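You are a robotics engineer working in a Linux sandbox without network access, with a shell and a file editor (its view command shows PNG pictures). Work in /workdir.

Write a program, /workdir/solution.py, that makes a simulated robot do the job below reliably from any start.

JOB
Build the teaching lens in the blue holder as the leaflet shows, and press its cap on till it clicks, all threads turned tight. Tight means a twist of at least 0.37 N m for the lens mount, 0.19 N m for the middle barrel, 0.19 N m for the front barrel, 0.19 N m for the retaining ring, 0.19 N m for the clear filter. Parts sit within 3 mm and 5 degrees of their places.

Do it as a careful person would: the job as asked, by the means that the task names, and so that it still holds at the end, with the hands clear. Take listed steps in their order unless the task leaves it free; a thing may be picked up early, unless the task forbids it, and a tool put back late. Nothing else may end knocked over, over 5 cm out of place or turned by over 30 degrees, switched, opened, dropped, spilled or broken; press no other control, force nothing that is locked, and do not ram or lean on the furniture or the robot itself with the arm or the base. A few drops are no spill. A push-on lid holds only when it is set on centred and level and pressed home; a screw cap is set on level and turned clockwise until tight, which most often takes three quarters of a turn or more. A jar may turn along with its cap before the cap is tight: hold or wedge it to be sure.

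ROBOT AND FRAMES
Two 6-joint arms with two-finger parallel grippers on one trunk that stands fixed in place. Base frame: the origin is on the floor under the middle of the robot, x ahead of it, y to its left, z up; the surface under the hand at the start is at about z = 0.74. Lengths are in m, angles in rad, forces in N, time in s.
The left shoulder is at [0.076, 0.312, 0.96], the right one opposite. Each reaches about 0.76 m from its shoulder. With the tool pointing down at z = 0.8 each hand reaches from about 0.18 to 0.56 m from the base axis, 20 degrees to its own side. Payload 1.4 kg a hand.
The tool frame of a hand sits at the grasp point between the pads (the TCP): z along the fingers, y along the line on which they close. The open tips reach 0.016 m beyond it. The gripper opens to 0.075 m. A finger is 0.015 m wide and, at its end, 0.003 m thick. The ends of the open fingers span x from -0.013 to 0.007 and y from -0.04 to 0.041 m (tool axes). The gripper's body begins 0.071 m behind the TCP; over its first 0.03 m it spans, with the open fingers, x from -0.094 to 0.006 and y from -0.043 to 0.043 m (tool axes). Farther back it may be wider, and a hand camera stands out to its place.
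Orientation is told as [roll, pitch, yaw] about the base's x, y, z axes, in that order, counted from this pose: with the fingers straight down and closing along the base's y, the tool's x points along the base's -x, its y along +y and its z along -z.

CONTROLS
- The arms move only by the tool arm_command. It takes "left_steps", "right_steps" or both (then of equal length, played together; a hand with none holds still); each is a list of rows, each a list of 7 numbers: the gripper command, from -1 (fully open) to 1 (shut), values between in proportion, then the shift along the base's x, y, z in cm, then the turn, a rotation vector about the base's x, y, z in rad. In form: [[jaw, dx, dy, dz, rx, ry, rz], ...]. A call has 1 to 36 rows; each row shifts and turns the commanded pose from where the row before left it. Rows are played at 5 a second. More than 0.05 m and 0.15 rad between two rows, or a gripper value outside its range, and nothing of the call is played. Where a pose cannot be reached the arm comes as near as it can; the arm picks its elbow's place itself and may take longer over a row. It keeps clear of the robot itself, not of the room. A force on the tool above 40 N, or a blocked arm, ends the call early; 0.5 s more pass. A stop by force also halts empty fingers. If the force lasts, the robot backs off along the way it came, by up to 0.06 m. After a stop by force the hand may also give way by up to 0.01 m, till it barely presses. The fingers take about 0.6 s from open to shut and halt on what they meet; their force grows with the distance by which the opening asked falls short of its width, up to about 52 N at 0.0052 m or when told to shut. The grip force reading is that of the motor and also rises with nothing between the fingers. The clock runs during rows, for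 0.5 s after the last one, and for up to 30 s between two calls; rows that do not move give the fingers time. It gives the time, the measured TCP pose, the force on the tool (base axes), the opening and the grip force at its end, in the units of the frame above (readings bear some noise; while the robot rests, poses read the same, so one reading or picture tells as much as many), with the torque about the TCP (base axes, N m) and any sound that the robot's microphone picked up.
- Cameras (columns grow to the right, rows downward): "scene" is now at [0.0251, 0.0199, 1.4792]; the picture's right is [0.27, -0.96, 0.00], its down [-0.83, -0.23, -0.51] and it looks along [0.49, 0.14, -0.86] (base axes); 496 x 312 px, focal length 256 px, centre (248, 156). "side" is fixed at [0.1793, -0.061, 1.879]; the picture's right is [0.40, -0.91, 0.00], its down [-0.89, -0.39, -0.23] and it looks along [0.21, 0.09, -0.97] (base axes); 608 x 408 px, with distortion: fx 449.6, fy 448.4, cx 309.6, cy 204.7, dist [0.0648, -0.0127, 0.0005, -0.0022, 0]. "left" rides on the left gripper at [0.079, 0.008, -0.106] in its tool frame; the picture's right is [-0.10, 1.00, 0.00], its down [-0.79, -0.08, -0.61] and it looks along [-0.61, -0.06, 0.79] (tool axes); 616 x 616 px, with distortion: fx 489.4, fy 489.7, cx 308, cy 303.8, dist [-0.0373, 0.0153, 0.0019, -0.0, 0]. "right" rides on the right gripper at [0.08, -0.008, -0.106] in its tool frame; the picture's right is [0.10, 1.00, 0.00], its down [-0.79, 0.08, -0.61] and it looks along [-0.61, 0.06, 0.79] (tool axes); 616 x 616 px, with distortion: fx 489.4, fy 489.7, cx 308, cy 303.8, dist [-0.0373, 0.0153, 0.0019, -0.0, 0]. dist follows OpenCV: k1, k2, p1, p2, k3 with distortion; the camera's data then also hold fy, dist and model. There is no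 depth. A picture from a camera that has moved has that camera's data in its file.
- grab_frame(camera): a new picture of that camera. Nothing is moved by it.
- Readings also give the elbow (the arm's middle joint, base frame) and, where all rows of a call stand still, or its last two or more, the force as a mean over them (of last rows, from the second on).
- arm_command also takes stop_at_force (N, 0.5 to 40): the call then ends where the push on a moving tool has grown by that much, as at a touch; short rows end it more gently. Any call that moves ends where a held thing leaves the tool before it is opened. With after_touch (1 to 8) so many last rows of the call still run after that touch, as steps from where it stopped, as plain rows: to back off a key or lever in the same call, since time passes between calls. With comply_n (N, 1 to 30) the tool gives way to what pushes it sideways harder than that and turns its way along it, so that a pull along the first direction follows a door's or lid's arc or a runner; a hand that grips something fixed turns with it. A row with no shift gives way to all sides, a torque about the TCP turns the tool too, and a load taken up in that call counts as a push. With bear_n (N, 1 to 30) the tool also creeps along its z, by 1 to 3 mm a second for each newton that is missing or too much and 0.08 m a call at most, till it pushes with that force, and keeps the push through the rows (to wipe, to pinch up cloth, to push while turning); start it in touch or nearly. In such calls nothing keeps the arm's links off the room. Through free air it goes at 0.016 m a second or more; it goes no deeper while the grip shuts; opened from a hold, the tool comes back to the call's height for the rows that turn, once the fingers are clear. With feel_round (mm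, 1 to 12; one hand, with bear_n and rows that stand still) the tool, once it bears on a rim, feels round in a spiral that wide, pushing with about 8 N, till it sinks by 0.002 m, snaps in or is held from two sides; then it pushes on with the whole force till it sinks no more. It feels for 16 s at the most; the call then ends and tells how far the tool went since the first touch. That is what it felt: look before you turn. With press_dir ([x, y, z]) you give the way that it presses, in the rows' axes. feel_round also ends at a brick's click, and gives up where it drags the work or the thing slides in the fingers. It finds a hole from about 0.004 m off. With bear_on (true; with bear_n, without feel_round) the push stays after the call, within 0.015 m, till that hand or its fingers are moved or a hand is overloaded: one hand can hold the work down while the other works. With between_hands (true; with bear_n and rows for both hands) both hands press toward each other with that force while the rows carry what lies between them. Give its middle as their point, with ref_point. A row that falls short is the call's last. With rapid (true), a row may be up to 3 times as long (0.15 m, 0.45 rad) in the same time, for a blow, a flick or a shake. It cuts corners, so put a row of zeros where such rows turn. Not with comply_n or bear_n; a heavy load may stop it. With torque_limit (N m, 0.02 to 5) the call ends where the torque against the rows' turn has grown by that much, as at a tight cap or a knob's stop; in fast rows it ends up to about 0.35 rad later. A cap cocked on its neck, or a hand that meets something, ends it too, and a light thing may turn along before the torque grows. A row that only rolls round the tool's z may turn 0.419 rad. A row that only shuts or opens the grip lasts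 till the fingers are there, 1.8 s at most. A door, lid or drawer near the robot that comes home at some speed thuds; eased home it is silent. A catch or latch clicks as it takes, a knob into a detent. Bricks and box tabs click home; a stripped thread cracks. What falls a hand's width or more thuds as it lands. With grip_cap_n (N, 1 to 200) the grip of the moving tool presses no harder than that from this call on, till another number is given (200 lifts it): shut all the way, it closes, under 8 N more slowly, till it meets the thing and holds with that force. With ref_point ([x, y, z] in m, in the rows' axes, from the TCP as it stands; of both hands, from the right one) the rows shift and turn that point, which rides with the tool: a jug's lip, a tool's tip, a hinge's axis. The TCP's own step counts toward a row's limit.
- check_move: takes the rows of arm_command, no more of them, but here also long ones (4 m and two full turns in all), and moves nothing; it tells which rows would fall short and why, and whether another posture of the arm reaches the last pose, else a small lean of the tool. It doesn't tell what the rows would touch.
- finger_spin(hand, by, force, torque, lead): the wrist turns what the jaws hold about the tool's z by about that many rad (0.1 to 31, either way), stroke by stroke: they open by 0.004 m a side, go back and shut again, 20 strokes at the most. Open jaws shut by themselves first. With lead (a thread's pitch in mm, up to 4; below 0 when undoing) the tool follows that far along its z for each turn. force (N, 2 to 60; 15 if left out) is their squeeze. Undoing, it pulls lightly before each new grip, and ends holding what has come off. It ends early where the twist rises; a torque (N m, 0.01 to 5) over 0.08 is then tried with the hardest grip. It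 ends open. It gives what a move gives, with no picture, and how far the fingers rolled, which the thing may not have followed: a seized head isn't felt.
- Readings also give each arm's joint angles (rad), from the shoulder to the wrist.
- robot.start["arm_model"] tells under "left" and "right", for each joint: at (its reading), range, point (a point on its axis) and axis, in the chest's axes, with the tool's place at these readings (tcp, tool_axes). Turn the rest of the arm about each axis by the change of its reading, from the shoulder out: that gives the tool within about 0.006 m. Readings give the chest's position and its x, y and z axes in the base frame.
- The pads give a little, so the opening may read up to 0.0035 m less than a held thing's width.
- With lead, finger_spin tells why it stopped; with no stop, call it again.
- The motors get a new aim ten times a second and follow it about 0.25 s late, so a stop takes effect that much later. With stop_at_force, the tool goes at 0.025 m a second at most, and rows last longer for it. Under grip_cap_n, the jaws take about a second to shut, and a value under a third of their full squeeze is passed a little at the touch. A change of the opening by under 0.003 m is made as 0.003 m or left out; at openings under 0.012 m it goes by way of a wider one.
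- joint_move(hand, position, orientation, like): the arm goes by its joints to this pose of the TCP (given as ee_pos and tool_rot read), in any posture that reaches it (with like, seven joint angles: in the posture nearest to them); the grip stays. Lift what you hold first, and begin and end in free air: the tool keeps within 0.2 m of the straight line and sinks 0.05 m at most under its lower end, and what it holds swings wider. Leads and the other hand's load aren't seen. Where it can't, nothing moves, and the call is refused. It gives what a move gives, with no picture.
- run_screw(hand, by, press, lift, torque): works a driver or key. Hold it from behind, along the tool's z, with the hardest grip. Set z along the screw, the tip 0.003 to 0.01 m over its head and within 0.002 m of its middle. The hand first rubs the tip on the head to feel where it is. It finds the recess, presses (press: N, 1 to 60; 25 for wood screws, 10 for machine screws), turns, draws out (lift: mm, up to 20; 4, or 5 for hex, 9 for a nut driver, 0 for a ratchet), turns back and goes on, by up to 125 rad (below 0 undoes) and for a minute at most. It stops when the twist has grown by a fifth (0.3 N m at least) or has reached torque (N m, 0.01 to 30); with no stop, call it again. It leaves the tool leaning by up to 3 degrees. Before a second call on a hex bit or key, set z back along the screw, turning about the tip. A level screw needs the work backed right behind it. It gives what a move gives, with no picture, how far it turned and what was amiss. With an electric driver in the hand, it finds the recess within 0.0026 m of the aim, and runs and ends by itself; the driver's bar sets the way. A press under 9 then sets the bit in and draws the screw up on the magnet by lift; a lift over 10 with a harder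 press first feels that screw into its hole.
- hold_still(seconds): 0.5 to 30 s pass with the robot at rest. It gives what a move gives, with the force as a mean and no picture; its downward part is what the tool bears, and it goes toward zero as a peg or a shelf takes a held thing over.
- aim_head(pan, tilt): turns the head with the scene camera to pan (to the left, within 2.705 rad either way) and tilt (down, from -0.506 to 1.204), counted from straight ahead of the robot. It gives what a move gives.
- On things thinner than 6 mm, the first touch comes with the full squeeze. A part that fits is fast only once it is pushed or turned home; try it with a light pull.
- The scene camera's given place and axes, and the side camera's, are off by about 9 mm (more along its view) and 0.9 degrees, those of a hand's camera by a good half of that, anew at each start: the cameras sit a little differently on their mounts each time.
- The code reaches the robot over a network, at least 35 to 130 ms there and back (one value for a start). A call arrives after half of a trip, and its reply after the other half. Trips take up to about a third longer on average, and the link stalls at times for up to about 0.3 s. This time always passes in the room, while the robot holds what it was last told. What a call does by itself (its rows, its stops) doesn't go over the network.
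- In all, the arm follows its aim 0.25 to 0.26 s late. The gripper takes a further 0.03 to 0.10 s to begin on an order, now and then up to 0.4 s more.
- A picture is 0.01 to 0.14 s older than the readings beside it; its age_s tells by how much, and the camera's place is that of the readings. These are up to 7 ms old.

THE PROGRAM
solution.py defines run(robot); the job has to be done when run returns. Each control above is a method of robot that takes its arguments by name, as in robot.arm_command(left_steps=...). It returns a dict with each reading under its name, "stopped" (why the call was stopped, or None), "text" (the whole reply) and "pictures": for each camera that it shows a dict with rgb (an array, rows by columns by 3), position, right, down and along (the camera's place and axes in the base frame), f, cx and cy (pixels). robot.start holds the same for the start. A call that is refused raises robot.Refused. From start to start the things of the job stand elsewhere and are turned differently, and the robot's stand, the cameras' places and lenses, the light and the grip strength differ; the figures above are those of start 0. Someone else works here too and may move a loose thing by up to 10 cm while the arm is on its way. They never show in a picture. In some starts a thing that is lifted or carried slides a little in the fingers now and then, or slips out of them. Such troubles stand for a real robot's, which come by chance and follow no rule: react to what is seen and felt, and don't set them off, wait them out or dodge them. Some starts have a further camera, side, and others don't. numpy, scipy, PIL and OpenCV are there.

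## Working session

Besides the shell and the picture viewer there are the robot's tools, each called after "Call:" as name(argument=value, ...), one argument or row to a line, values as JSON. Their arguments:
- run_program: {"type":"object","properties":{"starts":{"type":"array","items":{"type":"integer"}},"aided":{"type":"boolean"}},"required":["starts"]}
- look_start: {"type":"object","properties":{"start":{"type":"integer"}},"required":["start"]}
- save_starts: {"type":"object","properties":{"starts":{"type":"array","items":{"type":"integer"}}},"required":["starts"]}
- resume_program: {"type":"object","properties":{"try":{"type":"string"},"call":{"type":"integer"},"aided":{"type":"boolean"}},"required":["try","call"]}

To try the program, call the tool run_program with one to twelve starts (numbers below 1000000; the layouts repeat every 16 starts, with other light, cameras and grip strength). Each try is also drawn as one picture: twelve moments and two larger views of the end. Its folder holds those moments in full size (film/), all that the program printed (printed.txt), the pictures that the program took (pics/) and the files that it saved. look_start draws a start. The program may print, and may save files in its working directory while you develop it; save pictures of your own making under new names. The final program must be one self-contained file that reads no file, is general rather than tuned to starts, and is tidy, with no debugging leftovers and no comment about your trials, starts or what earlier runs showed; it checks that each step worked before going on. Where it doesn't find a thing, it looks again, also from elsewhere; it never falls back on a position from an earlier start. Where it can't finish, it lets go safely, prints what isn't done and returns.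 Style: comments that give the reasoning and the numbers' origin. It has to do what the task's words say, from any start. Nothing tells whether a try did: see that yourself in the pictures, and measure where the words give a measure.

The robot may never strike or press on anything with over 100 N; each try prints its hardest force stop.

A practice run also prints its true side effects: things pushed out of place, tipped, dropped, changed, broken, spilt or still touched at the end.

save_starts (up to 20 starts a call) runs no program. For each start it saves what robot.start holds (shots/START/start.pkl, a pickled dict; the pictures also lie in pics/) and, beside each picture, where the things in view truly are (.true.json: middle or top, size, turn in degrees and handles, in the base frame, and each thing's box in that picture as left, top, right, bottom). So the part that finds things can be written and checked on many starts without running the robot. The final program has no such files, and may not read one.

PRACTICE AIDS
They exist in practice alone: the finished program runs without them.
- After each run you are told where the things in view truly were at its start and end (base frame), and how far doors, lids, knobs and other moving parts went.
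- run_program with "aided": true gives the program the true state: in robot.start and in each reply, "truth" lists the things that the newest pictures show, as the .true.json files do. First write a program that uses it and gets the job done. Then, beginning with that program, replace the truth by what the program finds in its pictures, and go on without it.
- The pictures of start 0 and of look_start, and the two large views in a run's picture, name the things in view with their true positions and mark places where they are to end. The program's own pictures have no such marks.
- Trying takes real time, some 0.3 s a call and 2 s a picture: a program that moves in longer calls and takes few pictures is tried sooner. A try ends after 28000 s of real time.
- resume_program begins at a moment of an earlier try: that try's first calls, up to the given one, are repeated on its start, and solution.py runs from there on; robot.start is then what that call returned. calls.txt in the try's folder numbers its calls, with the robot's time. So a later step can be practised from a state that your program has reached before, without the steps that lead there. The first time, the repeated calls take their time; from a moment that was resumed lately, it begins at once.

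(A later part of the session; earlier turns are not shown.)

```bash
cd /workdir; cat src/a_geometry.py src/b_kit.py src/i_righter.py
```

```text
import math

import cv2
import numpy as np
from scipy.optimize import linear_sum_assignment
from scipy.spatial.transform import Rotation

MM = 1e-3
TABLE = 0.74
WORK_X, WORK_Y = (0.18, 0.82), (-0.62, 0.78)  # this robot's table; the next one has a kit of its own
UP = np.array([0.0, 0.0, 1.0])
SIDES = {"left": 1, "right": -1}

# ----------------------------------------------------------------------------------------------
# Geometry and kinematics
# ----------------------------------------------------------------------------------------------

DOWN = np.diag([-1.0, 1.0, -1.0])  # the tool's axes at roll = pitch = yaw = 0


def norm(v):
    return float(np.linalg.norm(v))


def skew(v):
    return np.array([[0, -v[2], v[1]], [v[2], 0, -v[0]], [-v[1], v[0], 0]], float)


def rot(v):
    """Rotation matrix of a rotation vector."""
    return cv2.Rodrigues(np.array(v, float))[0]


def rotvec(R):
    return Rotation.from_matrix(R).as_rotvec()


def turn(angle):
    return rot(UP * angle)


def heading(yaw):
    return np.array([math.cos(yaw), math.sin(yaw), 0.0])


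def aim(yaw, tilt):
    """Tool axes with level jaws and the fingers leaning by tilt from the vertical toward yaw."""
    return turn(yaw) @ rot([0, -tilt, 0]) @ DOWN


def yaw_of(R):
    return math.atan2(-R[0, 1], R[1, 1])


def between(a, b):
    """Rotation vector that takes the unit vector a to b."""
    w = np.cross(a, b)
    return w * math.atan2(norm(w), a @ b) / max(norm(w), 1e-12)


def frame_of(axis):
    """Some right-handed frame whose z is the given axis."""
    x = np.cross([0, 1.0, 0] if abs(axis[1]) < 0.9 else [1.0, 0, 0], axis)
    x /= norm(x)
    return np.column_stack([x, np.cross(axis, x), axis])


# The figures of robot.start["arm_model"], brought to the posture with the upper arm upright and
# the tool straight down. The two arms are mirror images, 0.3 m to either side.
HOME_ANGLES = np.array([0, 0, math.pi / 2, math.pi / 2, math.pi / 2, 0])
HOME_POINTS = np.array([[0.06, 0, 0.96], [0.08, 0, 0.96], [0.08, 0, 1.224],
                        [0.325, 0, 1.284], [0.325, 0, 1.21], [0.325, 0, 1.1747]])
HOME_TCP = np.array([0.281, 0, 1.0437])
JOINT_RANGE = np.array([[-2.583, 3.019], [-1.536, 2.059], [0.035, 3.054],
                        [-1.536, 1.536], [0.035, 3.107], [-2.059, 2.059]])
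UPPER_ARM, FOREARM = 0.264, math.hypot(0.245, 0.06)
STRAIGHT = math.atan2(0.06, 0.245)  # the elbow's angle with the arm at full stretch
# Rough link masses (joint that carries it, kg, place); only the pattern of the sag matters.
LINK_MASSES = [(1, 1.0, (0.08, 0, 1.1)), (2, 0.9, (0.2, 0, 1.27)),
               (3, 0.4, (0.34, 0, 1.24)), (5, 0.9, (0.325, 0, 1.14))]


def shoulder(side):
    return HOME_POINTS[0] + [0, 0.3 * SIDES[side], 0]


def bearing(side, p):
    """Direction in which the place p lies, seen from that arm's first joint."""
    s = shoulder(side)
    return math.atan2(p[1] - s[1], p[0] - s[0])


def outward(side, p):
    return heading(bearing(side, p))


class Chain:
    """Forward kinematics: the tool's pose p, R and the joints' points, axes and gravity loads."""

    def __init__(self, side, q):
        s = SIDES[side]
        self.shift = np.array([0, 0.3 * s, 0])
        axes = np.array([[0, 0, -s], [0, 1, 0], [0, 1, 0], [0, 1, 0], [s, 0, 0], [0, 0, s]], float)
        R, t = np.eye(3), np.zeros(3)
        self.points, self.axes, self.links = np.zeros((6, 3)), np.zeros((6, 3)), []
        for i in range(6):
            point = HOME_POINTS[i] + self.shift
            self.points[i], self.axes[i] = R @ point + t, R @ axes[i]
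            step = rot(axes[i] * (q[i] - HOME_ANGLES[i]))
            R, t = R @ step, t + R @ (point - step @ point)
            self.links.append((R, t))
        self.p, self.R = R @ (HOME_TCP + self.shift) + t, R @ DOWN

    def jacobian(self, point):
        return np.vstack([np.cross(self.axes, point - self.points).T, self.axes.T])

    def loads(self):
        torque = np.zeros(6)
        for link, mass, place in LINK_MASSES:
            R, t = self.links[link]
            arm, axes = R @ (place + self.shift) + t - self.points, self.axes
            lever = axes[:, 1] * arm[:, 0] - axes[:, 0] * arm[:, 1]
            torque[:link + 1] += 9.81 * mass * lever[:link + 1]
        return torque


def inverse(side, p, R):
    """Joint angles (elbow up) for a tool pose, or None. The last two axes meet in the wrist point,
    and the three middle joints are parallel, so this has a closed form."""
    s = SIDES[side]
    wrist = p + R @ np.array([-0.044, 0, -0.1663]) - shoulder(side)
    azimuth = math.atan2(wrist[1], wrist[0])
    M = turn(-azimuth) @ R @ DOWN
    pitch = math.atan2(M[0, 2], M[2, 2])
    x = math.hypot(wrist[0], wrist[1]) - 0.02 + 0.074 * math.sin(pitch)
    z = wrist[2] + 0.074 * math.cos(pitch)
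    cosine = (x * x + z * z - UPPER_ARM ** 2 - FOREARM ** 2) / (2 * UPPER_ARM * FOREARM)
    if abs(cosine) > 1:
        return None
    bend = math.acos(cosine)
    lift = math.atan2(x, z) - math.atan2(FOREARM * math.sin(bend), UPPER_ARM + FOREARM * cosine)
    elbow = STRAIGHT + bend
    return np.array([-s * azimuth, lift, elbow, pitch - lift - elbow + math.pi,
                     math.pi / 2 - s * math.asin(np.clip(M[1, 2], -1, 1)),
                     s * math.atan2(M[1, 0], M[1, 1])])


def in_range(q):
    return q is not None and np.all(q > JOINT_RANGE[:, 0] + 0.04) and np.all(q < JOINT_RANGE[:, 1] - 0.04)


# ----------------------------------------------------------------------------------------------
# The kit
# ----------------------------------------------------------------------------------------------

class Shape:
    """A turned part, in mm above its foot. rings: solid rings (inner r, outer r, z0, z1), which
    hide what lies behind them. edges: what shows as a line in a picture, circles (r, z) and the
    outlines of cylinders (r, z0, z1)."""

    def __init__(self, rings, edges, warp=np.eye(3)):
        self.rings, self.edges, self.warp = np.array(rings, float), list(edges), warp
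        self.radius, self.height = self.rings[:, 1].max() * MM, self.rings[:, 3].max() * MM

    def carrying(self, other, z):
        """This shape with another one standing on its axis at the height z."""
        z /= MM
        raised = [(e[0], *(h + z for h in e[1:])) for e in other.edges]
        return Shape(np.vstack([self.rings, other.rings + [0, 0, z, z]]), self.edges + raised)

    def squashed(self, direction, scale):
        """This shape made narrower along a direction (in the frame in which it is looked for)."""
        return Shape(self.rings, self.edges, np.eye(3) - (1 - scale) * np.outer(direction, direction))


class Part:
    """Heights of the part's foot above the table (mm): seat, when it is home; rest, when it is set
    on but not yet turned or pressed; entry, where its bore or spigot begins to guide it. wall: the
    radius at which it is gripped. tip: how high above its foot the fingers end, so that they stay
    clear of the parts below. ends: faint edges and those of the underside, which tell which way
    round a fallen part lies."""

    def __init__(self, name, colour, shape, fit="loose", seat=0, rest=None, entry=0, wall=0, tip=0,
                 turns=0, torque=0, soft=False, ends=()):
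        self.name, self.colour, self.shape = name, np.array(colour), shape
        self.whole = Shape(shape.rings, shape.edges + list(ends))
        self.fit, self.turns, self.torque, self.soft = fit, turns, torque, soft
        self.seat, self.rest, self.entry = seat * MM, (rest or seat) * MM, entry * MM
        self.wall, self.tip = wall * MM, tip * MM


# Colours of the wall, as tone() gives them, and the brightness of the middle. What shows in the
# middle of an open ring depends on the view.
BLACK, GREY, GOLD, RED = (-1.6, 0, 0), (-0.45, 0, 0), (-0.8, 0.15, 0.5), (-1.5, 0.9, 0)
DARK, CLEAR, OPEN = (-1.7,), (-0.2,), (np.nan,)

HOLDER = Part("holder", (), Shape(
    [(-1, 43.8, 0, 13.9), (20.4, 43.8, 13.9, 19.1), (20.4, 40.9, 19.1, 22), (20.4, 28.2, 22, 24)],
    [(43.8, -1.4), (43.8, 19.1), (40.9, 22), (28.25, 23.9), (20.45, 23.9), (19.6, 13.9),
     (28.25, 22), (43.8, 3.5, 18)]))

# In the leaflet's order. The sizes are measured from close pictures of the parts.
KIT = [
    Part("lens mount", GREY + OPEN, Shape(
        [(13, 19, 0, 6), (13, 27, 6, 10), (15.2, 23, 10, 27), (15.2, 20.3, 27, 34), (13, 16, 10, 20)],
        [(15.2, 32.9), (19.35, 33.9), (22.95, 26.9), (22.95, 10), (26.95, 10), (26.95, 6), (13, 20),
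         (22.95, 11, 26), (20.45, 28, 32)]),
        "thread", seat=18, rest=19, entry=24, wall=23, tip=13, turns=0.17, torque=0.37,
        ends=[(18, -0.1), (19.1, 0.8), (13, 0)]),
    Part("small lens cell", GOLD + DARK, Shape(
        [(12.8, 14.8, 0, 24), (-1, 14, 0, 20.8)],
        [(14.8, 23.5), (12.8, 24), (14.8, 0.3), (14.8, 1.3, 23)]),
        seat=38, entry=52, wall=14.8, tip=15, ends=[(11, 20.8), (12.3, -0.6)]),
    Part("aperture ring", BLACK + OPEN, Shape(
        [(23.3, 28, 0, 17.5)],
        [(27.85, 17.4), (23.25, 17.4), (28, 0.3), (23.25, 1), (27.85, 1.3, 16.4)]),
        seat=28, entry=45, wall=28, tip=4),
    Part("middle barrel", GREY + OPEN, Shape(
        [(20.8, 28, 0, 8.5), (16.5, 24.3, 7.3, 17.5), (12.9, 24.3, 16.5, 29.8), (18.2, 24.3, 29.8, 33.4),
         (18.2, 22.2, 33.4, 40)],
        [(18.15, 39.3), (21.35, 40.3), (24.3, 33.4), (24.3, 8.6), (28, 8.6), (28.1, 1.1), (12.9, 29.8),
         (12.9, 16.5), (24.2, 9.6, 32.4), (22.2, 34.4, 38.3)]),
        "thread", seat=46, rest=49, entry=52, wall=24.3, tip=17, turns=3, torque=0.19,
        ends=[(21, 0.5), (20.8, 7), (16.5, 7.5)]),
    Part("iris unit", RED + OPEN, Shape(
        [(14.2, 17.9, 0, 18), (5.2, 16, 10.5, 12)],
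        [(17.9, 18), (14.15, 18.2), (17.8, 0.7), (17.8, 1.4, 17.2)]),
        seat=76, entry=86, wall=17.8, tip=11, ends=[(5, 11.25), (13.2, 17), (13.8, -0.3)]),
    Part("flat lens cell", GREY + DARK, Shape(
        [(15.3, 17.7, 3, 15), (-1, 16.5, 3, 12), (-1, 12.9, 0, 4)],
        [(17.15, 15.2), (15.25, 15.2), (17.85, 3.1), (17.85, 3.3, 14.2)]),
        seat=91, entry=94, wall=17.8, tip=4.5, ends=[(12.9, 0.8), (10.8, 0.15), (13, 2.9)]),
    Part("focus ring", BLACK + OPEN, Shape(
        [(24.9, 28.3, 0, 24)],
        [(28.4, 24.1), (24.9, 24.1), (27.9, 0.1), (25.1, 0.6), (28.9, 6, 23)]),
        seat=55, entry=81, wall=28.9, tip=8, soft=True, ends=[(28.25, 5.3)]),
    Part("front barrel", GREY + OPEN, Shape(
        [(23, 28.8, 0, 8), (18.6, 28.8, 7, 28), (15.9, 28.8, 27, 32), (21.3, 28.8, 32, 38), (21.3, 25.9, 38, 43.8)],
        [(21.3, 42.8), (24.95, 43.8), (28.85, 37.9), (28.85, 0.1), (15.9, 31.9), (15.9, 27), (25.95, 38.1),
         (21.3, 31.9), (28.85, 1.1, 36)]),
        "thread", seat=80, rest=83, entry=99, wall=28.8, tip=20, turns=3, torque=0.19,
        ends=[(22.75, 0.75), (22.8, 6.1), (18.65, 7.1)]),
    Part("large lens cell", GOLD + DARK, Shape(
        [(18.8, 20.8, 0, 20), (-1, 20, 0, 16.3)],
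        [(20.8, 19.5), (18.85, 19.9), (20.8, 0.3), (20.8, 1.1, 19)]),
        seat=112, entry=124, wall=20.8, tip=12.5, ends=[(17, 16.3), (18.25, -0.5)]),
    Part("retaining ring", BLACK + OPEN, Shape(
        [(26.5, 28.8, 0, 22), (18.9, 26.5, 9, 17)],
        [(28.75, 21.9), (26.5, 21.9), (28.75, 0), (18.85, 16.9), (19.35, 9), (28.85, 15.9), (28.85, 14.1),
         (28.75, 1, 21)]),
        "thread", seat=118, rest=121, entry=125, wall=28.8, tip=6, turns=3, torque=0.19,
        ends=[(25.6, 0.15), (21.65, 7.4)]),
    Part("clear filter", GREY + CLEAR, Shape(
        [(24.9, 27.7, 2.5, 10), (23.1, 26, 0, 3.9)],
        [(27.6, 10.4), (24.85, 9.9), (27.45, 2.2), (23.1, 3.9), (27.8, 3.5, 9.4)]),
        "thread", seat=138, rest=139, entry=141, wall=27.8, tip=4.5, turns=2, torque=0.19,
        ends=[(25.8, 0.1), (23.8, -0.2)]),
    Part("front cap", BLACK + DARK, Shape(
        [(-1, 28.2, 3.5, 11.5), (-1, 24.5, 0, 3.5)],
        [(28, 11), (28.15, 3.1), (28.45, 4.1, 10)]),
        "snap", seat=145, rest=146, entry=148, wall=28.4, tip=4.5, ends=[(24.85, 0.2), (25, 2.1)]),
]
THINGS = [HOLDER] + KIT


# ----------------------------------------------------------------------------------------------
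# Setting a fallen part upright
# ----------------------------------------------------------------------------------------------

QUARTER = math.pi / 2
# With its pads 14 mm above the table, the hand can lean this far back and forward and still keep its
# rail and its camera 8 mm above it: just a quarter turn.
LEAN_BACK, LEAN_FORWARD = -0.68, -0.68 + QUARTER


def pitched(yaw, quarters):
    """The axis of a part that a hand of this yaw has tipped forward by so many quarter turns."""
    return turn(yaw) @ rot([0, -quarters * QUARTER, 0]) @ UP


class Hold:
    """A way to grip a part across its axis: the pad's height along that axis and the radius it meets.
    quarters tells how the part stands when the hand has this tilt."""

    def __init__(self, part, quarters, tilt):
        shape = part.shape
        self.part, self.radius = part, max(part.wall, shape.radius)
        if quarters == 0:
            self.z, self.radius = part.tip + tip_depth(tilt), part.wall
        elif abs(quarters) == 2:  # The flanges are all within 14 mm of the foot.
            self.z = min(shape.height - 0.003, 0.014) - tip_depth(tilt)
        else:
            self.z = shape.rings[shape.rings[:, 1].argmax(), 2:].mean() * MM

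    def pose(self, foot, axis, yaw, tilt):
        R = aim(yaw, tilt)
        return foot + axis * self.z - R @ PAD, R

    def pose_at(self, spot, yaw, quarters, tilt):
        axis = pitched(yaw, quarters)
        return self.pose(resting(self.part.shape, spot, axis), axis, yaw, tilt)


def quarter_turn(part, start, end):
    """The hold and the hand's two tilts that tip a part from start to end (in quarter turns)."""
    first, last = (LEAN_BACK, LEAN_FORWARD) if end > start else (LEAN_FORWARD, LEAN_BACK)
    return Hold(part, *((start, first) if start % 2 == 0 else (end, last))), first, last


class Righter(Planner):
    def fit_near(self, hand, view, part, foot, axis, depth):
        """(fit, foot, axis) of a part that lies within 15 mm of this pose, or None."""
        eye, axes, _ = self.rig.camera(hand.side, view.q)
        reach = int(0.015 * view.f[0] / norm(foot - eye))
        fit = find(part.whole, view, (foot - eye) @ axes, axis @ axes, reach, depth, leeway(axis))
        return fit and (fit, eye + axes @ fit.foot, axes @ fit.axis)

    def fit_resting(self, hand, view, part, place, axis):
        """Like fit_near for a view from above, where the table tells the distance best."""
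        found = self.fit_near(hand, view, part, resting(part.shape, place, axis), axis, 0.0)
        if found is None:
            return None
        eye, (fit, foot, axis) = self.rig.camera(hand.side, view.q)[0], found
        ray = foot + axis * part.shape.height / 2 - eye
        middle = eye + ray * (TABLE + middle_height(part.shape, axis) - eye[2]) / ray[2]
        return fit, resting(part.shape, middle, axis), axis

    def examine(self, part, place):
        """Foot and axis of the part at this place, or None if it isn't there. Some parts look nearly
        the same from both ends, so close views from three sides add up their evidence."""
        self.loose.pop(part, None)
        hand, attitudes = self.hand_for(place), resting_axes(part.shape)
        found = [[] for _ in attitudes]
        for swing in (0.7, 0, -0.7):
            if self.go_to_see(hand, place, swing, 0.2, 0.23):
                view = self.picture(hand)
                self.look(hand, view)
                for fits, axis in zip(found, attitudes):
                    fits += filter(None, [self.fit_resting(hand, view, part, place, axis)])
        say('  examine', part.name, place, [round(sum(f.evidence for f, _, _ in fits)) for fits in found])  # DEV
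        best = max(found, key=lambda fits: sum(fit.evidence for fit, _, _ in fits))
        _, foot, axis = max(best, key=lambda pose: pose[0].score, default=(None, None, None))
        say('  best', found.index(best), [round(f.score, 2) for f, _, _ in best], foot, axis); truly(self, part.name)  # DEV
        if sum(fit.score > 0.45 and norm(other - foot) < 0.01 for fit, other, _ in best) < 2:
            return None
        return foot, axis

    def locate(self, hand, part, foot, axis):
        """The foot and axis of a part near where it is expected, from where the hand is."""
        view = self.picture(hand)
        self.look(hand, view)
        self.block_hand(hand, view)
        found = self.fit_near(hand, view, part, foot, axis, 0.08)
        say('  locate', part.name, found and ('%.2f' % found[0].score, ((found[1] - foot) * 1e3).round(1), found[2].round(2))); truly(self, part.name)  # DEV
        if found is None or found[0].score < 0.4:
            raise Trouble(f"the {part.name} does not lie as expected")
        return found[1:]

    def hold_gap(self, hand, hold, pose, posts):
        """The room for a hold, with the fingers open and shut."""
        return min(self.grip_gap(hand, *pose, opening, posts) for opening in (jaw_gap(hold.radius), 2 * hold.radius))

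    def fallen_grips(self, part, foot, axis):
        """(hand, yaw, tilt, quarters) of each hand's roomiest grip on a fallen part, the best first."""
        grips, posts = [], self.posts([part])
        for hand in self.hands.values():
            if abs(axis[2]) > 0.7:
                ways = [(bearing(hand.side, foot) + swing, 2 * int(axis[2] < 0)) for swing in np.arange(-1.5, 1.51, 0.3)]
            else:
                ways = [(math.atan2(-q * axis[1], -q * axis[0]), q) for q in (1, -1)]
            options = []
            for yaw, quarters in ways:
                for tilt in np.arange(LEAN_BACK + 0.1, LEAN_FORWARD + 0.01, 0.1):
                    hold = Hold(part, quarters, tilt)
                    gap = self.hold_gap(hand, hold, hold.pose(foot, axis, yaw, tilt), posts)
                    if gap > 0.002:
                        options.append((min(gap, 0.012) - 0.003 * abs(tilt - 0.3), yaw, tilt, quarters))
            if options:
                grips.append((*max(options), hand.side))
        return [(self.hands[side], *grip) for _, *grip, side in sorted(grips, reverse=True)]

    def turning_spot(self, hand, part, place, steps):
        """The nearest spot, with a yaw, where the hand has room for these quarter turns."""
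        posts, spots = self.posts([part]), []
        for reach in (0.28, 0.31, 0.34, 0.37, 0.4):
            for angle in np.arange(-0.9, 0.91, 0.1):
                spot = np.r_[shoulder(hand.side)[:2], TABLE] + heading(angle) * reach
                room = gap_to_posts(np.array([[*spot, part.shape.radius]]), posts)
                if room > 0.025 and spot[0] > 0.28 and -0.45 < spot[1] < 0.6:
                    spots.append((norm(spot - place) + 4 * max(0.0, 0.06 - room), tuple(spot)))

        def has_room(spot, yaw, start, end):
            hold, first, last = quarter_turn(part, start, end)
            a, b = hold.pose_at(spot, yaw, start, first), hold.pose_at(spot, yaw, end, last)
            return all(self.hold_gap(hand, hold, pose, posts) > 0.008 for pose in [a, b] + line(*a, *b, 1.0, 0.15))

        for _, spot in sorted(spots):
            for yaw in bearing(hand.side, spot) + np.array([0.6, -0.6, 0.9, -0.9, 1.2, -1.2]):
                if all(has_room(np.array(spot), yaw, *step) for step in steps):
                    return np.array(spot), yaw
        return None

    def grip_fallen(self, hand, hold, foot, axis, yaw, tilt):
        """Shuts the fingers, which stand open about the part, after a last look at it."""
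        part = hold.part
        foot, axis = self.locate(hand, part, foot, axis)
        hand.settle(*hold.pose(foot, axis, yaw, tilt), within=0.0007)
        hand.grip(part, foot, axis=axis, radius=hold.radius)
        if hand.read("finger_force") < 2 and not part.soft:
            raise Trouble(f"the fingers have missed the {part.name}")

    def lay_down(self, hand, p, R):
        """Brings the held part down till it bears lightly on the table, and lets go."""
        hand.go(p + UP * 0.005, R)
        hand.settle(p + UP * 0.005, R, within=0.0008, tries=2)
        hand.move([(p, R)] * 3, push=1.5)
        hand.bias = np.zeros(6)
        hand.set_jaws(jaw_gap(hand.load.shape.radius))
        hand.load = None

    def tip_over(self, hand, part, spot, yaw, start, end):
        """Swings the open fingers about the part, grips it, and tips it by a quarter turn."""
        hold, first, last = quarter_turn(part, start, end)
        axis = pitched(yaw, start)
        p, R = hold.pose_at(spot, yaw, start, first)
        now, axes = hand.pose()
        hand.move(line(now + UP * 0.004, axes, p + UP * 0.004, R, 0.012, 0.08) + [(p + UP * 0.004, R)])
        if start % 2:
            axis = max(resting_axes(part.shape, math.atan2(axis[1], axis[0])), key=axis.dot)
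        self.grip_fallen(hand, hold, resting(part.shape, spot, axis), axis, yaw, first)
        # On the way round, the part's rim swings down by less than its radius.
        lift = UP * part.shape.radius * 0.8
        p, R = hand.pose()
        goal, axes = hold.pose_at(spot, yaw, end, last)
        hand.move([(p + lift, R)] * 2 + line(p + lift, R, goal + lift / 2, axes, 0.012, 0.08))
        self.lay_down(hand, goal, axes)

    def bring(self, hand, part, foot, axis, yaw, tilt, quarters, spot, new_yaw):
        """Carries a part to a spot as it lies, and leaves the open fingers about it."""
        hold = Hold(part, quarters, tilt)
        hand.jaw = jaw_command(jaw_gap(hold.radius))
        p, R = hold.pose(foot, axis, yaw, tilt)
        rise = UP * clear_height(hand.side, p, R)
        self.travel(hand, p + rise, R)
        foot, axis = self.locate(hand, part, foot, axis)
        p = hold.pose(foot, axis, yaw, tilt)[0]
        hand.settle(p + rise, R, within=0.001, tries=2)
        hand.go(p + UP * 0.004, R)
        self.grip_fallen(hand, hold, foot, axis, yaw, tilt)
        hand.go(hand.pose()[0] + rise, R, step=0.02)
        p, R = hold.pose_at(spot, new_yaw, quarters, tilt)
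        self.travel(hand, p + rise, R)
        self.lay_down(hand, p, R)

    def set_right(self, part, foot, axis, goal=0):
        """Stands a fallen part on its foot, by quarter turns at a free spot. Whatever comes of it, the
        part is left to be looked for anew where the hand last had it."""
        for hand, yaw, tilt, quarters in self.fallen_grips(part, foot, axis):
            way = 1 if goal > quarters else -1
            steps = [(q, q + way) for q in range(quarters, goal, way)]
            found = self.turning_spot(hand, part, foot, steps)
            if found:
                break
        else:
            raise DeadEnd(f"the {part.name} lies where it can't be set right")
        say('set right', part.name, hand.side, np.round([yaw, tilt, quarters], 2), found)  # DEV
        try:
            self.bring(hand, part, foot, axis, yaw, tilt, quarters, *found)
            for step in steps:
                self.tip_over(hand, part, *found, *step)
        finally:
            p, R = hand.pose()
            self.lose(part, p + R @ PAD)
            hand.load, hand.bias = None, np.zeros(6)
            hand.set_jaws(jaw_gap(part.shape.radius))
            hand.go(p + UP * max(0.0, FLOOR + 0.02 - lowest(hand_balls(hand.side, p, R, WIDE_OPEN))), R, step=0.02)
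        return hand, found[0]  # DEV
```

```bash
cd /workdir; cat dev/z6.py; cat dev/devtools.py; grep -n "INJECT\|TROUBLE\|CHECKPOINT" runs/046_start163/say.txt | cut -c1-200 | head -40
```

```text
# the whole job, with faults put in now and then
class Faulty(Job):
    fault = None
    def add(self, part):
        r = self.rng.random()
        kinds = {'thread': ['stroke', 'seated', 'regrip', 'miss'], 'loose': ['seated'], 'snap': ['aside', 'aside', 'seated', 'late']}[part.fit]
        if part.name == 'clear filter': kinds = ['aside', 'aside', 'stroke', 'miss']
        self.fault = kinds[self.rng.integers(len(kinds))] if r < (1 if part in KIT[-2:] else 0.3 if part.fit == 'thread' else 0.08) else None
        Job0.add(self, part)
    def due(self, kind, part):
        if self.fault == kind:
            self.fault = None; say('    INJECT', kind, part.name); return True
    def lower(self, hand, base, yaw, entry):
        if entry and self.due('aside', hand.load):
            Job0.lower(self, hand, base + heading(self.rng.uniform(0, 6.28)) * self.rng.uniform(0.003, 0.006), yaw, entry); return hand.load.rest - 0.001
        return Job0.lower(self, hand, base, yaw, entry)
    def insert(self, hand):
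        Job0.insert(self, hand)
        if self.due('seated', hand.load): raise Trouble('put in')
    def stroke(self, hand, yaw, **options):
        r = Job0.stroke(self, hand, yaw, **options)
        if self.due('stroke', hand.load): raise Trouble('put in')
        return r
    def press(self, hand, part):
        Job0.press(self, hand, part)
        if self.due('late', part): hand.move([hand.pose()] * 3); raise Trouble('put in')
    def regrip(self, hand, part, yaw, tilt):
        if self.due('regrip', part): hand.let_go(); raise Trouble('put in')
        if self.due('miss', part):
            hand.let_go(); p, R = hand.pose(); hand.go(p + UP * (part.shape.height + 0.022), R); hand.grip(part, self.foot_on_thread(part), True)
        Job0.regrip(self, hand, part, yaw, tilt)
Job0, Job = Job, Faulty
def run(robot):
    Faulty.rng = np.random.default_rng(int(robot.start['pictures']['scene']['rgb'].astype(int).sum()))
    harness(robot, Job.build)


# ---- development only
import pickle, traceback, time, sys
np.set_printoptions(precision=4, suppress=True, linewidth=200)


def say(*a):
    with open('say.txt', 'a') as f:
        print(*a, file=f)


class Recorder:
    def __init__(s, robot, n=0):
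        s.r = robot; s.start = robot.start; s.Refused = robot.Refused; s.n = n; s.log = []; s.truth = {}; s.job = None; s.wall = {}; s.t0 = time.time()
        s.std = set(robot.start) | {h + x for h in SIDES for x in ('_mean force', " joints allow a turn about the tool's z of")} | {'truth'}
        s.note(robot.start)

    def note(s, r):
        for t in r.get('truth') or []:
            s.truth[t['name']] = t

    def __getattr__(s, name):
        def f(**k):
            t0 = time.time(); r = getattr(s.r, name)(**k); s.n += 1; s.note(r); s.wall[name] = s.wall.get(name, 0) + time.time() - t0
            e = dict(n=s.n, name=name, k=k, r={a: b for a, b in r.items() if a not in ('pictures', 'text')})
            if name == 'grab_frame':
                e['state'] = freeze(s.job); say('#%d picture' % s.n, k['camera'])
            elif name == 'arm_command':
                h = 'left' if 'left_steps' in k else 'right'; e['cmd0'] = s.job.hands[h].command
                p, R = s.job.rig.tool(h, np.array(r[h + '_joint angles'])[[0, 1, 3, 4, 5, 6]])
                say('#%d t=%.0f %s rows %d' % (s.n, r['clock'], h[0], len(k[h + '_steps'])), 'p', p, 'yaw %.2f' % yaw_of(R), 'F', r.get(h + '_mean force') or r[h + '_force'], 'T', r[h + '_ft_torque'],
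                    'op', r[h + '_opening'], r[h + '_finger_force'], {a: b for a, b in k.items() if 'steps' not in a} or '', r['stopped'] or '', {a: b for a, b in r.items() if a not in s.std} or '')
            s.log.append(e)
            return r
        return f

    def save(s):
        pickle.dump(s.log, open('log.pkl', 'wb')); say('TIME wall %.0f cpu %.0f' % (time.time() - s.t0, time.process_time()), {k: round(v) for k, v in s.wall.items()})


def freeze(job):
    ix = lambda p: None if p is None else THINGS.index(p)
    d = {k: v for k, v in job.__dict__.items() if k not in ("robot", "hands", "rig", "stack", "last", "survey")}
    import io
    class P(pickle.Pickler):
        def persistent_id(s, o): return ('part', THINGS.index(o)) if isinstance(o, Part) else ('record', pickle.dumps(o.__dict__)) if isinstance(o, Record) else None
    b = io.BytesIO()
    P(b).dump(dict(job=d, rig=job.rig.__dict__, stack=job.stack.__dict__, last={a: v for a, v in job.last.items() if a not in ('pictures', 'text')},
                   hands={h: {k: v for k, v in x.__dict__.items() if k not in ('job', 'rig')} for h, x in job.hands.items()}))
    return b.getvalue()


def thaw(job, data):
    import io
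    class U(pickle.Unpickler):
        def persistent_load(s, i):
            if i[0] == 'part': return THINGS[i[1]]
            r = Record(); r.__dict__.update(pickle.loads(i[1])); return r
    d = U(io.BytesIO(data)).load()
    job.__dict__.update(d['job']); job.rig.__dict__.update(d['rig'])
    for h in SIDES: job.hands[h].__dict__.update(d['hands'][h])
    job.stack = HOLDER.shape
    for p in job.built: job.stack = job.stack.carrying(p.shape, p.seat)
    return d


def checkpoint(job, tag):
    rec = job.robot
    pickle.dump((freeze(job), rec.truth), open('state_%d.pkl' % rec.n, 'wb')); say('== CHECKPOINT', rec.n, tag)


def truly(job, *names):
    for n in names:
        t = job.robot.truth.get(n)
        if t: say('  TRUTH', n, t['centre'], 'foot', t['foot_top_z'], 'yaw', t['yaw'], 'tilt', t['tilt'])


def harness(robot, body, resume=None):
    rec = Recorder(robot, resume[1] if resume else 0); job = Job(rec); rec.job = job
    if resume:
        try:
            data, truth = pickle.load(open('/workdir/runs/%s/state_%d.pkl' % resume, 'rb'))
        except FileNotFoundError:
            data, truth = next(e['state'] for e in pickle.load(open('/workdir/runs/%s/log.pkl' % resume[0], 'rb')) if e['n'] == resume[1]), {}
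        thaw(job, data); rec.truth = truth
        if 'clock' not in robot.start:
            job.last = thaw(job, data)['last']; rec.std |= set(job.last)
    try:
        body(job)
    except Exception:
        say('ERROR', ' < '.join('%s:%d' % (f.name, f.lineno) for f in traceback.extract_tb(sys.exc_info()[2])[:0:-1]), repr(sys.exc_info()[1])); print(traceback.format_exc().strip().split('\n')[-1][:200])
    finally:
        rec.save()
88:== CHECKPOINT 90 surveyed
129:== CHECKPOINT 125 hover lens mount
165:== CHECKPOINT 149 built lens mount
194:== CHECKPOINT 172 hover small lens cell
221:== CHECKPOINT 186 built small lens cell
251:== CHECKPOINT 210 hover aperture ring
292:== CHECKPOINT 231 built aperture ring
324:== CHECKPOINT 257 hover middle barrel
377:    INJECT miss middle barrel
380:TROUBLE the left hand can't reach [0.52  0.044 0.883] []
486:== CHECKPOINT 375 built middle barrel
516:== CHECKPOINT 400 hover iris unit
536:    INJECT seated iris unit
537:TROUBLE put in [('iris unit', array([0.5211, 0.0412, 0.816 ]))]
606:== CHECKPOINT 459 hover iris unit
633:== CHECKPOINT 473 built iris unit
708:== CHECKPOINT 531 hover flat lens cell
728:    INJECT seated flat lens cell
729:TROUBLE put in [('flat lens cell', array([0.5197, 0.0406, 0.8307]))]
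741:== CHECKPOINT 549 built flat lens cell
771:== CHECKPOINT 573 hover focus ring
844:== CHECKPOINT 610 built focus ring
914:== CHECKPOINT 666 hover front barrel
1029:== CHECKPOINT 761 built front barrel
1059:== CHECKPOINT 785 hover large lens cell
1080:== CHECKPOINT 796 built large lens cell
1110:== CHECKPOINT 821 hover retaining ring
1245:== CHECKPOINT 935 built retaining ring
1325:== CHECKPOINT 995 hover clear filter
1341:    INJECT miss clear filter
1344:TROUBLE the left hand can't reach [0.52  0.043 0.92 ] []
1346:TROUBLE the left hand can't reach [0.52  0.043 0.924] []
1348:TROUBLE the left hand can't reach [0.52  0.043 0.924] []
1350:TROUBLE the left hand can't reach [0.52  0.043 0.924] []
1352:TROUBLE the left hand can't reach [0.52  0.043 0.924] []
1354:TROUBLE the left hand can't reach [0.52  0.043 0.924] []
1356:TROUBLE the left hand can't reach [0.52  0.043 0.924] []
1358:TROUBLE the left hand can't reach [0.52  0.043 0.924] []
1360:TROUBLE the left hand can't reach [0.52  0.043 0.924] []
1362:TROUBLE the left hand can't reach [0.52  0.043 0.924] []
```

```bash
cd /workdir; grep -n "INJECT\|TROUBLE\|CHECKPOINT" runs/046_start161/say.txt | cut -c1-200 | tail -28; echo; tail -60 runs/046_start164/say.txt | cut -c1-220
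```

```text
176:    INJECT seated lens mount
177:TROUBLE put in [('lens mount', array([0.5189, 0.242 , 0.7577]))]
217:== CHECKPOINT 180 hover lens mount
268:== CHECKPOINT 212 built lens mount
299:== CHECKPOINT 237 hover small lens cell
324:== CHECKPOINT 250 built small lens cell
353:== CHECKPOINT 273 hover aperture ring
388:== CHECKPOINT 291 built aperture ring
455:== CHECKPOINT 348 hover middle barrel
473:    INJECT miss middle barrel
478:TROUBLE the fingers did not shut on the middle barrel as they should [('middle barrel', array([0.5193, 0.2415, 0.7887]))]
583:== CHECKPOINT 451 built middle barrel
611:== CHECKPOINT 474 hover iris unit
640:== CHECKPOINT 489 built iris unit
669:== CHECKPOINT 513 hover flat lens cell
692:== CHECKPOINT 525 built flat lens cell
721:== CHECKPOINT 547 hover focus ring
780:== CHECKPOINT 577 built focus ring
820:== CHECKPOINT 608 hover front barrel
840:    INJECT seated front barrel
841:TROUBLE put in [('front barrel', array([0.5191, 0.241 , 0.8224]))]
868:TROUBLE no free way for the left hand to [0.516 0.239 0.896] [('front barrel', array([0.5192, 0.2415, 0.8226]))]
895:TROUBLE no free way for the left hand to [0.515 0.24  0.896] [('front barrel', array([0.5192, 0.2415, 0.8226]))]
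922:TROUBLE no free way for the left hand to [0.516 0.239 0.895] [('front barrel', array([0.5192, 0.2415, 0.8228]))]
949:TROUBLE no free way for the left hand to [0.515 0.239 0.895] [('front barrel', array([0.5192, 0.2415, 0.8226]))]
976:TROUBLE no free way for the left hand to [0.515 0.24  0.895] [('front barrel', array([0.5192, 0.2415, 0.8226]))]
1003:TROUBLE no free way for the left hand to [0.516 0.239 0.896] [('front barrel', array([0.5192, 0.2415, 0.8228]))]
1029:TROUBLE no free way for the left hand to [0.516 0.24  0.896] [('front barrel', array([0.5192, 0.2415, 0.8225]))]

#345 t=705 l rows 7 p [0.3067 0.4051 0.8809] yaw -0.33 F [1.47, 0.75, 0.11] T [-0.03, 0.0, 0.0] op 0.0749 0.0   
#347 picture left
  fallen? []
#348 t=715 l rows 13 p [0.44   0.5966 0.8795] yaw -0.07 F [-0.72, -0.29, -0.09] T [0.0, -0.02, 0.02] op 0.0749 0.1   
#350 picture left
  fallen? []
#351 t=724 l rows 9 p [0.4568 0.4045 0.8783] yaw -0.46 F [1.89, 0.14, -0.01] T [0.03, -0.01, -0.02] op 0.0749 0.0   
#353 picture left
  fallen? []
#354 t=733 l rows 10 p [0.5395 0.6124 0.8583] yaw -0.21 F [-1.37, -0.86, 0.01] T [-0.02, 0.03, 0.01] op 0.0749 0.1   
#357 picture left
  fallen? []
#358 t=743 l rows 9 p [0.5716 0.4246 0.8711] yaw -0.53 F [-3.58, -1.08, -0.46] T [-0.03, -0.04, 0.0] op 0.0749 0.1   
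#360 picture left
  fallen? [('0.56', [0.78, 0.252, 0.773])]
  examine lens mount [0.7877 0.2659 0.768 ] [0, 0, 0, 0, 0, 0, 0, 0, 0, 0, 0, 0, 0, 0, 0, 0, 0, 0, 0, 0, 0, 0, 0, 0, 0, 0]
  best 0 [] None None
  TRUTH lens mount [0.367, 0.527, 0.765] foot [0.724, 0.805] yaw 75.0 tilt 103
#361 t=753 l rows 16 p [0.3115 0.2102 0.8801] yaw -1.07 F [0.94, -0.66, 0.0] T [-0.02, -0.02, 0.01] op 0.0749 0.1   
#363 picture left
  seen holder ('score 0.63 share 0.64', [1.8, 0.3, 3.6])
  fallen? []
#364 t=761 l rows 9 p [0.4573 0.2102 0.8819] yaw -0.95 F [-2.39, 0.48, -0.33] T [0.0, -0.02, -0.01] op 0.0749 0.1   
#366 picture left
  seen holder ('score 0.64 share 1.00', [-0.3, -0.3, 0.2])
  fallen? []
#367 t=775 l rows 7 p [0.5809 0.2437 0.8724] yaw -0.88 F [-3.26, 0.58, -0.22] T [0.0, -0.05, 0.04] op 0.0749 0.2   
#369 picture left
  seen holder ('score 0.64 share 0.86', [-1.3, -0.2, 1.1])
  fallen? []
#370 t=793 l rows 15 p [0.3161 0.0392 0.8808] yaw -1.53 F [-0.35, -0.02, -0.25] T [0.01, 0.01, 0.01] op 0.0749 0.1   
#372 picture left
  fallen? []
#373 t=803 l rows 10 p [0.4628 0.034  0.8842] yaw -1.31 F [-3.07, 2.09, -0.67] T [0.03, -0.01, -0.07] op 0.0749 0.1   
#375 picture left
  fallen? []
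#376 t=812 l rows 7 p [0.5846 0.0946 0.8578] yaw -1.16 F [-2.51, 0.88, -0.23] T [0.05, 0.03, 0.0] op 0.0749 0.0   
#379 picture left
  fallen? []
#380 t=830 l rows 22 p [0.2408 0.5185 0.9603] yaw 0.60 F [-0.76, -0.9, -0.53] T [0.0, 0.0, 0.02] op 0.0749 0.1   
#381 t=833 r rows 14 p [ 0.2876 -0.1751  0.8852] yaw -0.27 F [-0.66, -0.21, -0.06] T [0.04, 0.02, 0.0] op 0.0749 0.0   
#383 picture right
  fallen? []
#384 t=841 r rows 9 p [ 0.4382 -0.1713  0.8888] yaw -0.41 F [-2.02, -0.73, -0.38] T [0.01, -0.02, 0.0] op 0.0749 0.0   
#386 picture right
  fallen? []
#387 t=848 r rows 6 p [ 0.543  -0.1431  0.8642] yaw -0.49 F [-2.99, -1.67, -0.62] T [0.02, 0.02, -0.01] op 0.0749 0.0   
#389 picture right
  fallen? []
#390 t=860 r rows 15 p [ 0.3032 -0.375   0.8843] yaw -1.07 F [0.7, -0.28, -0.22] T [-0.01, 0.0, -0.01] op 0.0749 0.0   
#392 picture right
  fallen? []
#393 t=874 r rows 9 p [ 0.4493 -0.3776  0.8878] yaw -0.94 F [-2.43, 0.68, -0.2] T [0.03, 0.02, -0.02] op 0.0749 0.0   
#395 picture right
  fallen? []
#396 t=884 r rows 8 p [ 0.5729 -0.3455  0.8759] yaw -0.87 F [0.45, -0.02, 0.27] T [0.0, -0.01, 0.02] op 0.0749 0.0   
#399 picture right
  fallen? []
ERROR search:1755 < take_stock:1764 < make_room:1864 < fit:2123 < add:2144 < add:2289 < build:2163 DeadEnd('the lens mount was not found')
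TIME wall 1334 cpu 402 {'arm_command': 515, 'aim_head': 1, 'grab_frame': 167, 'hold_still': 98}
```

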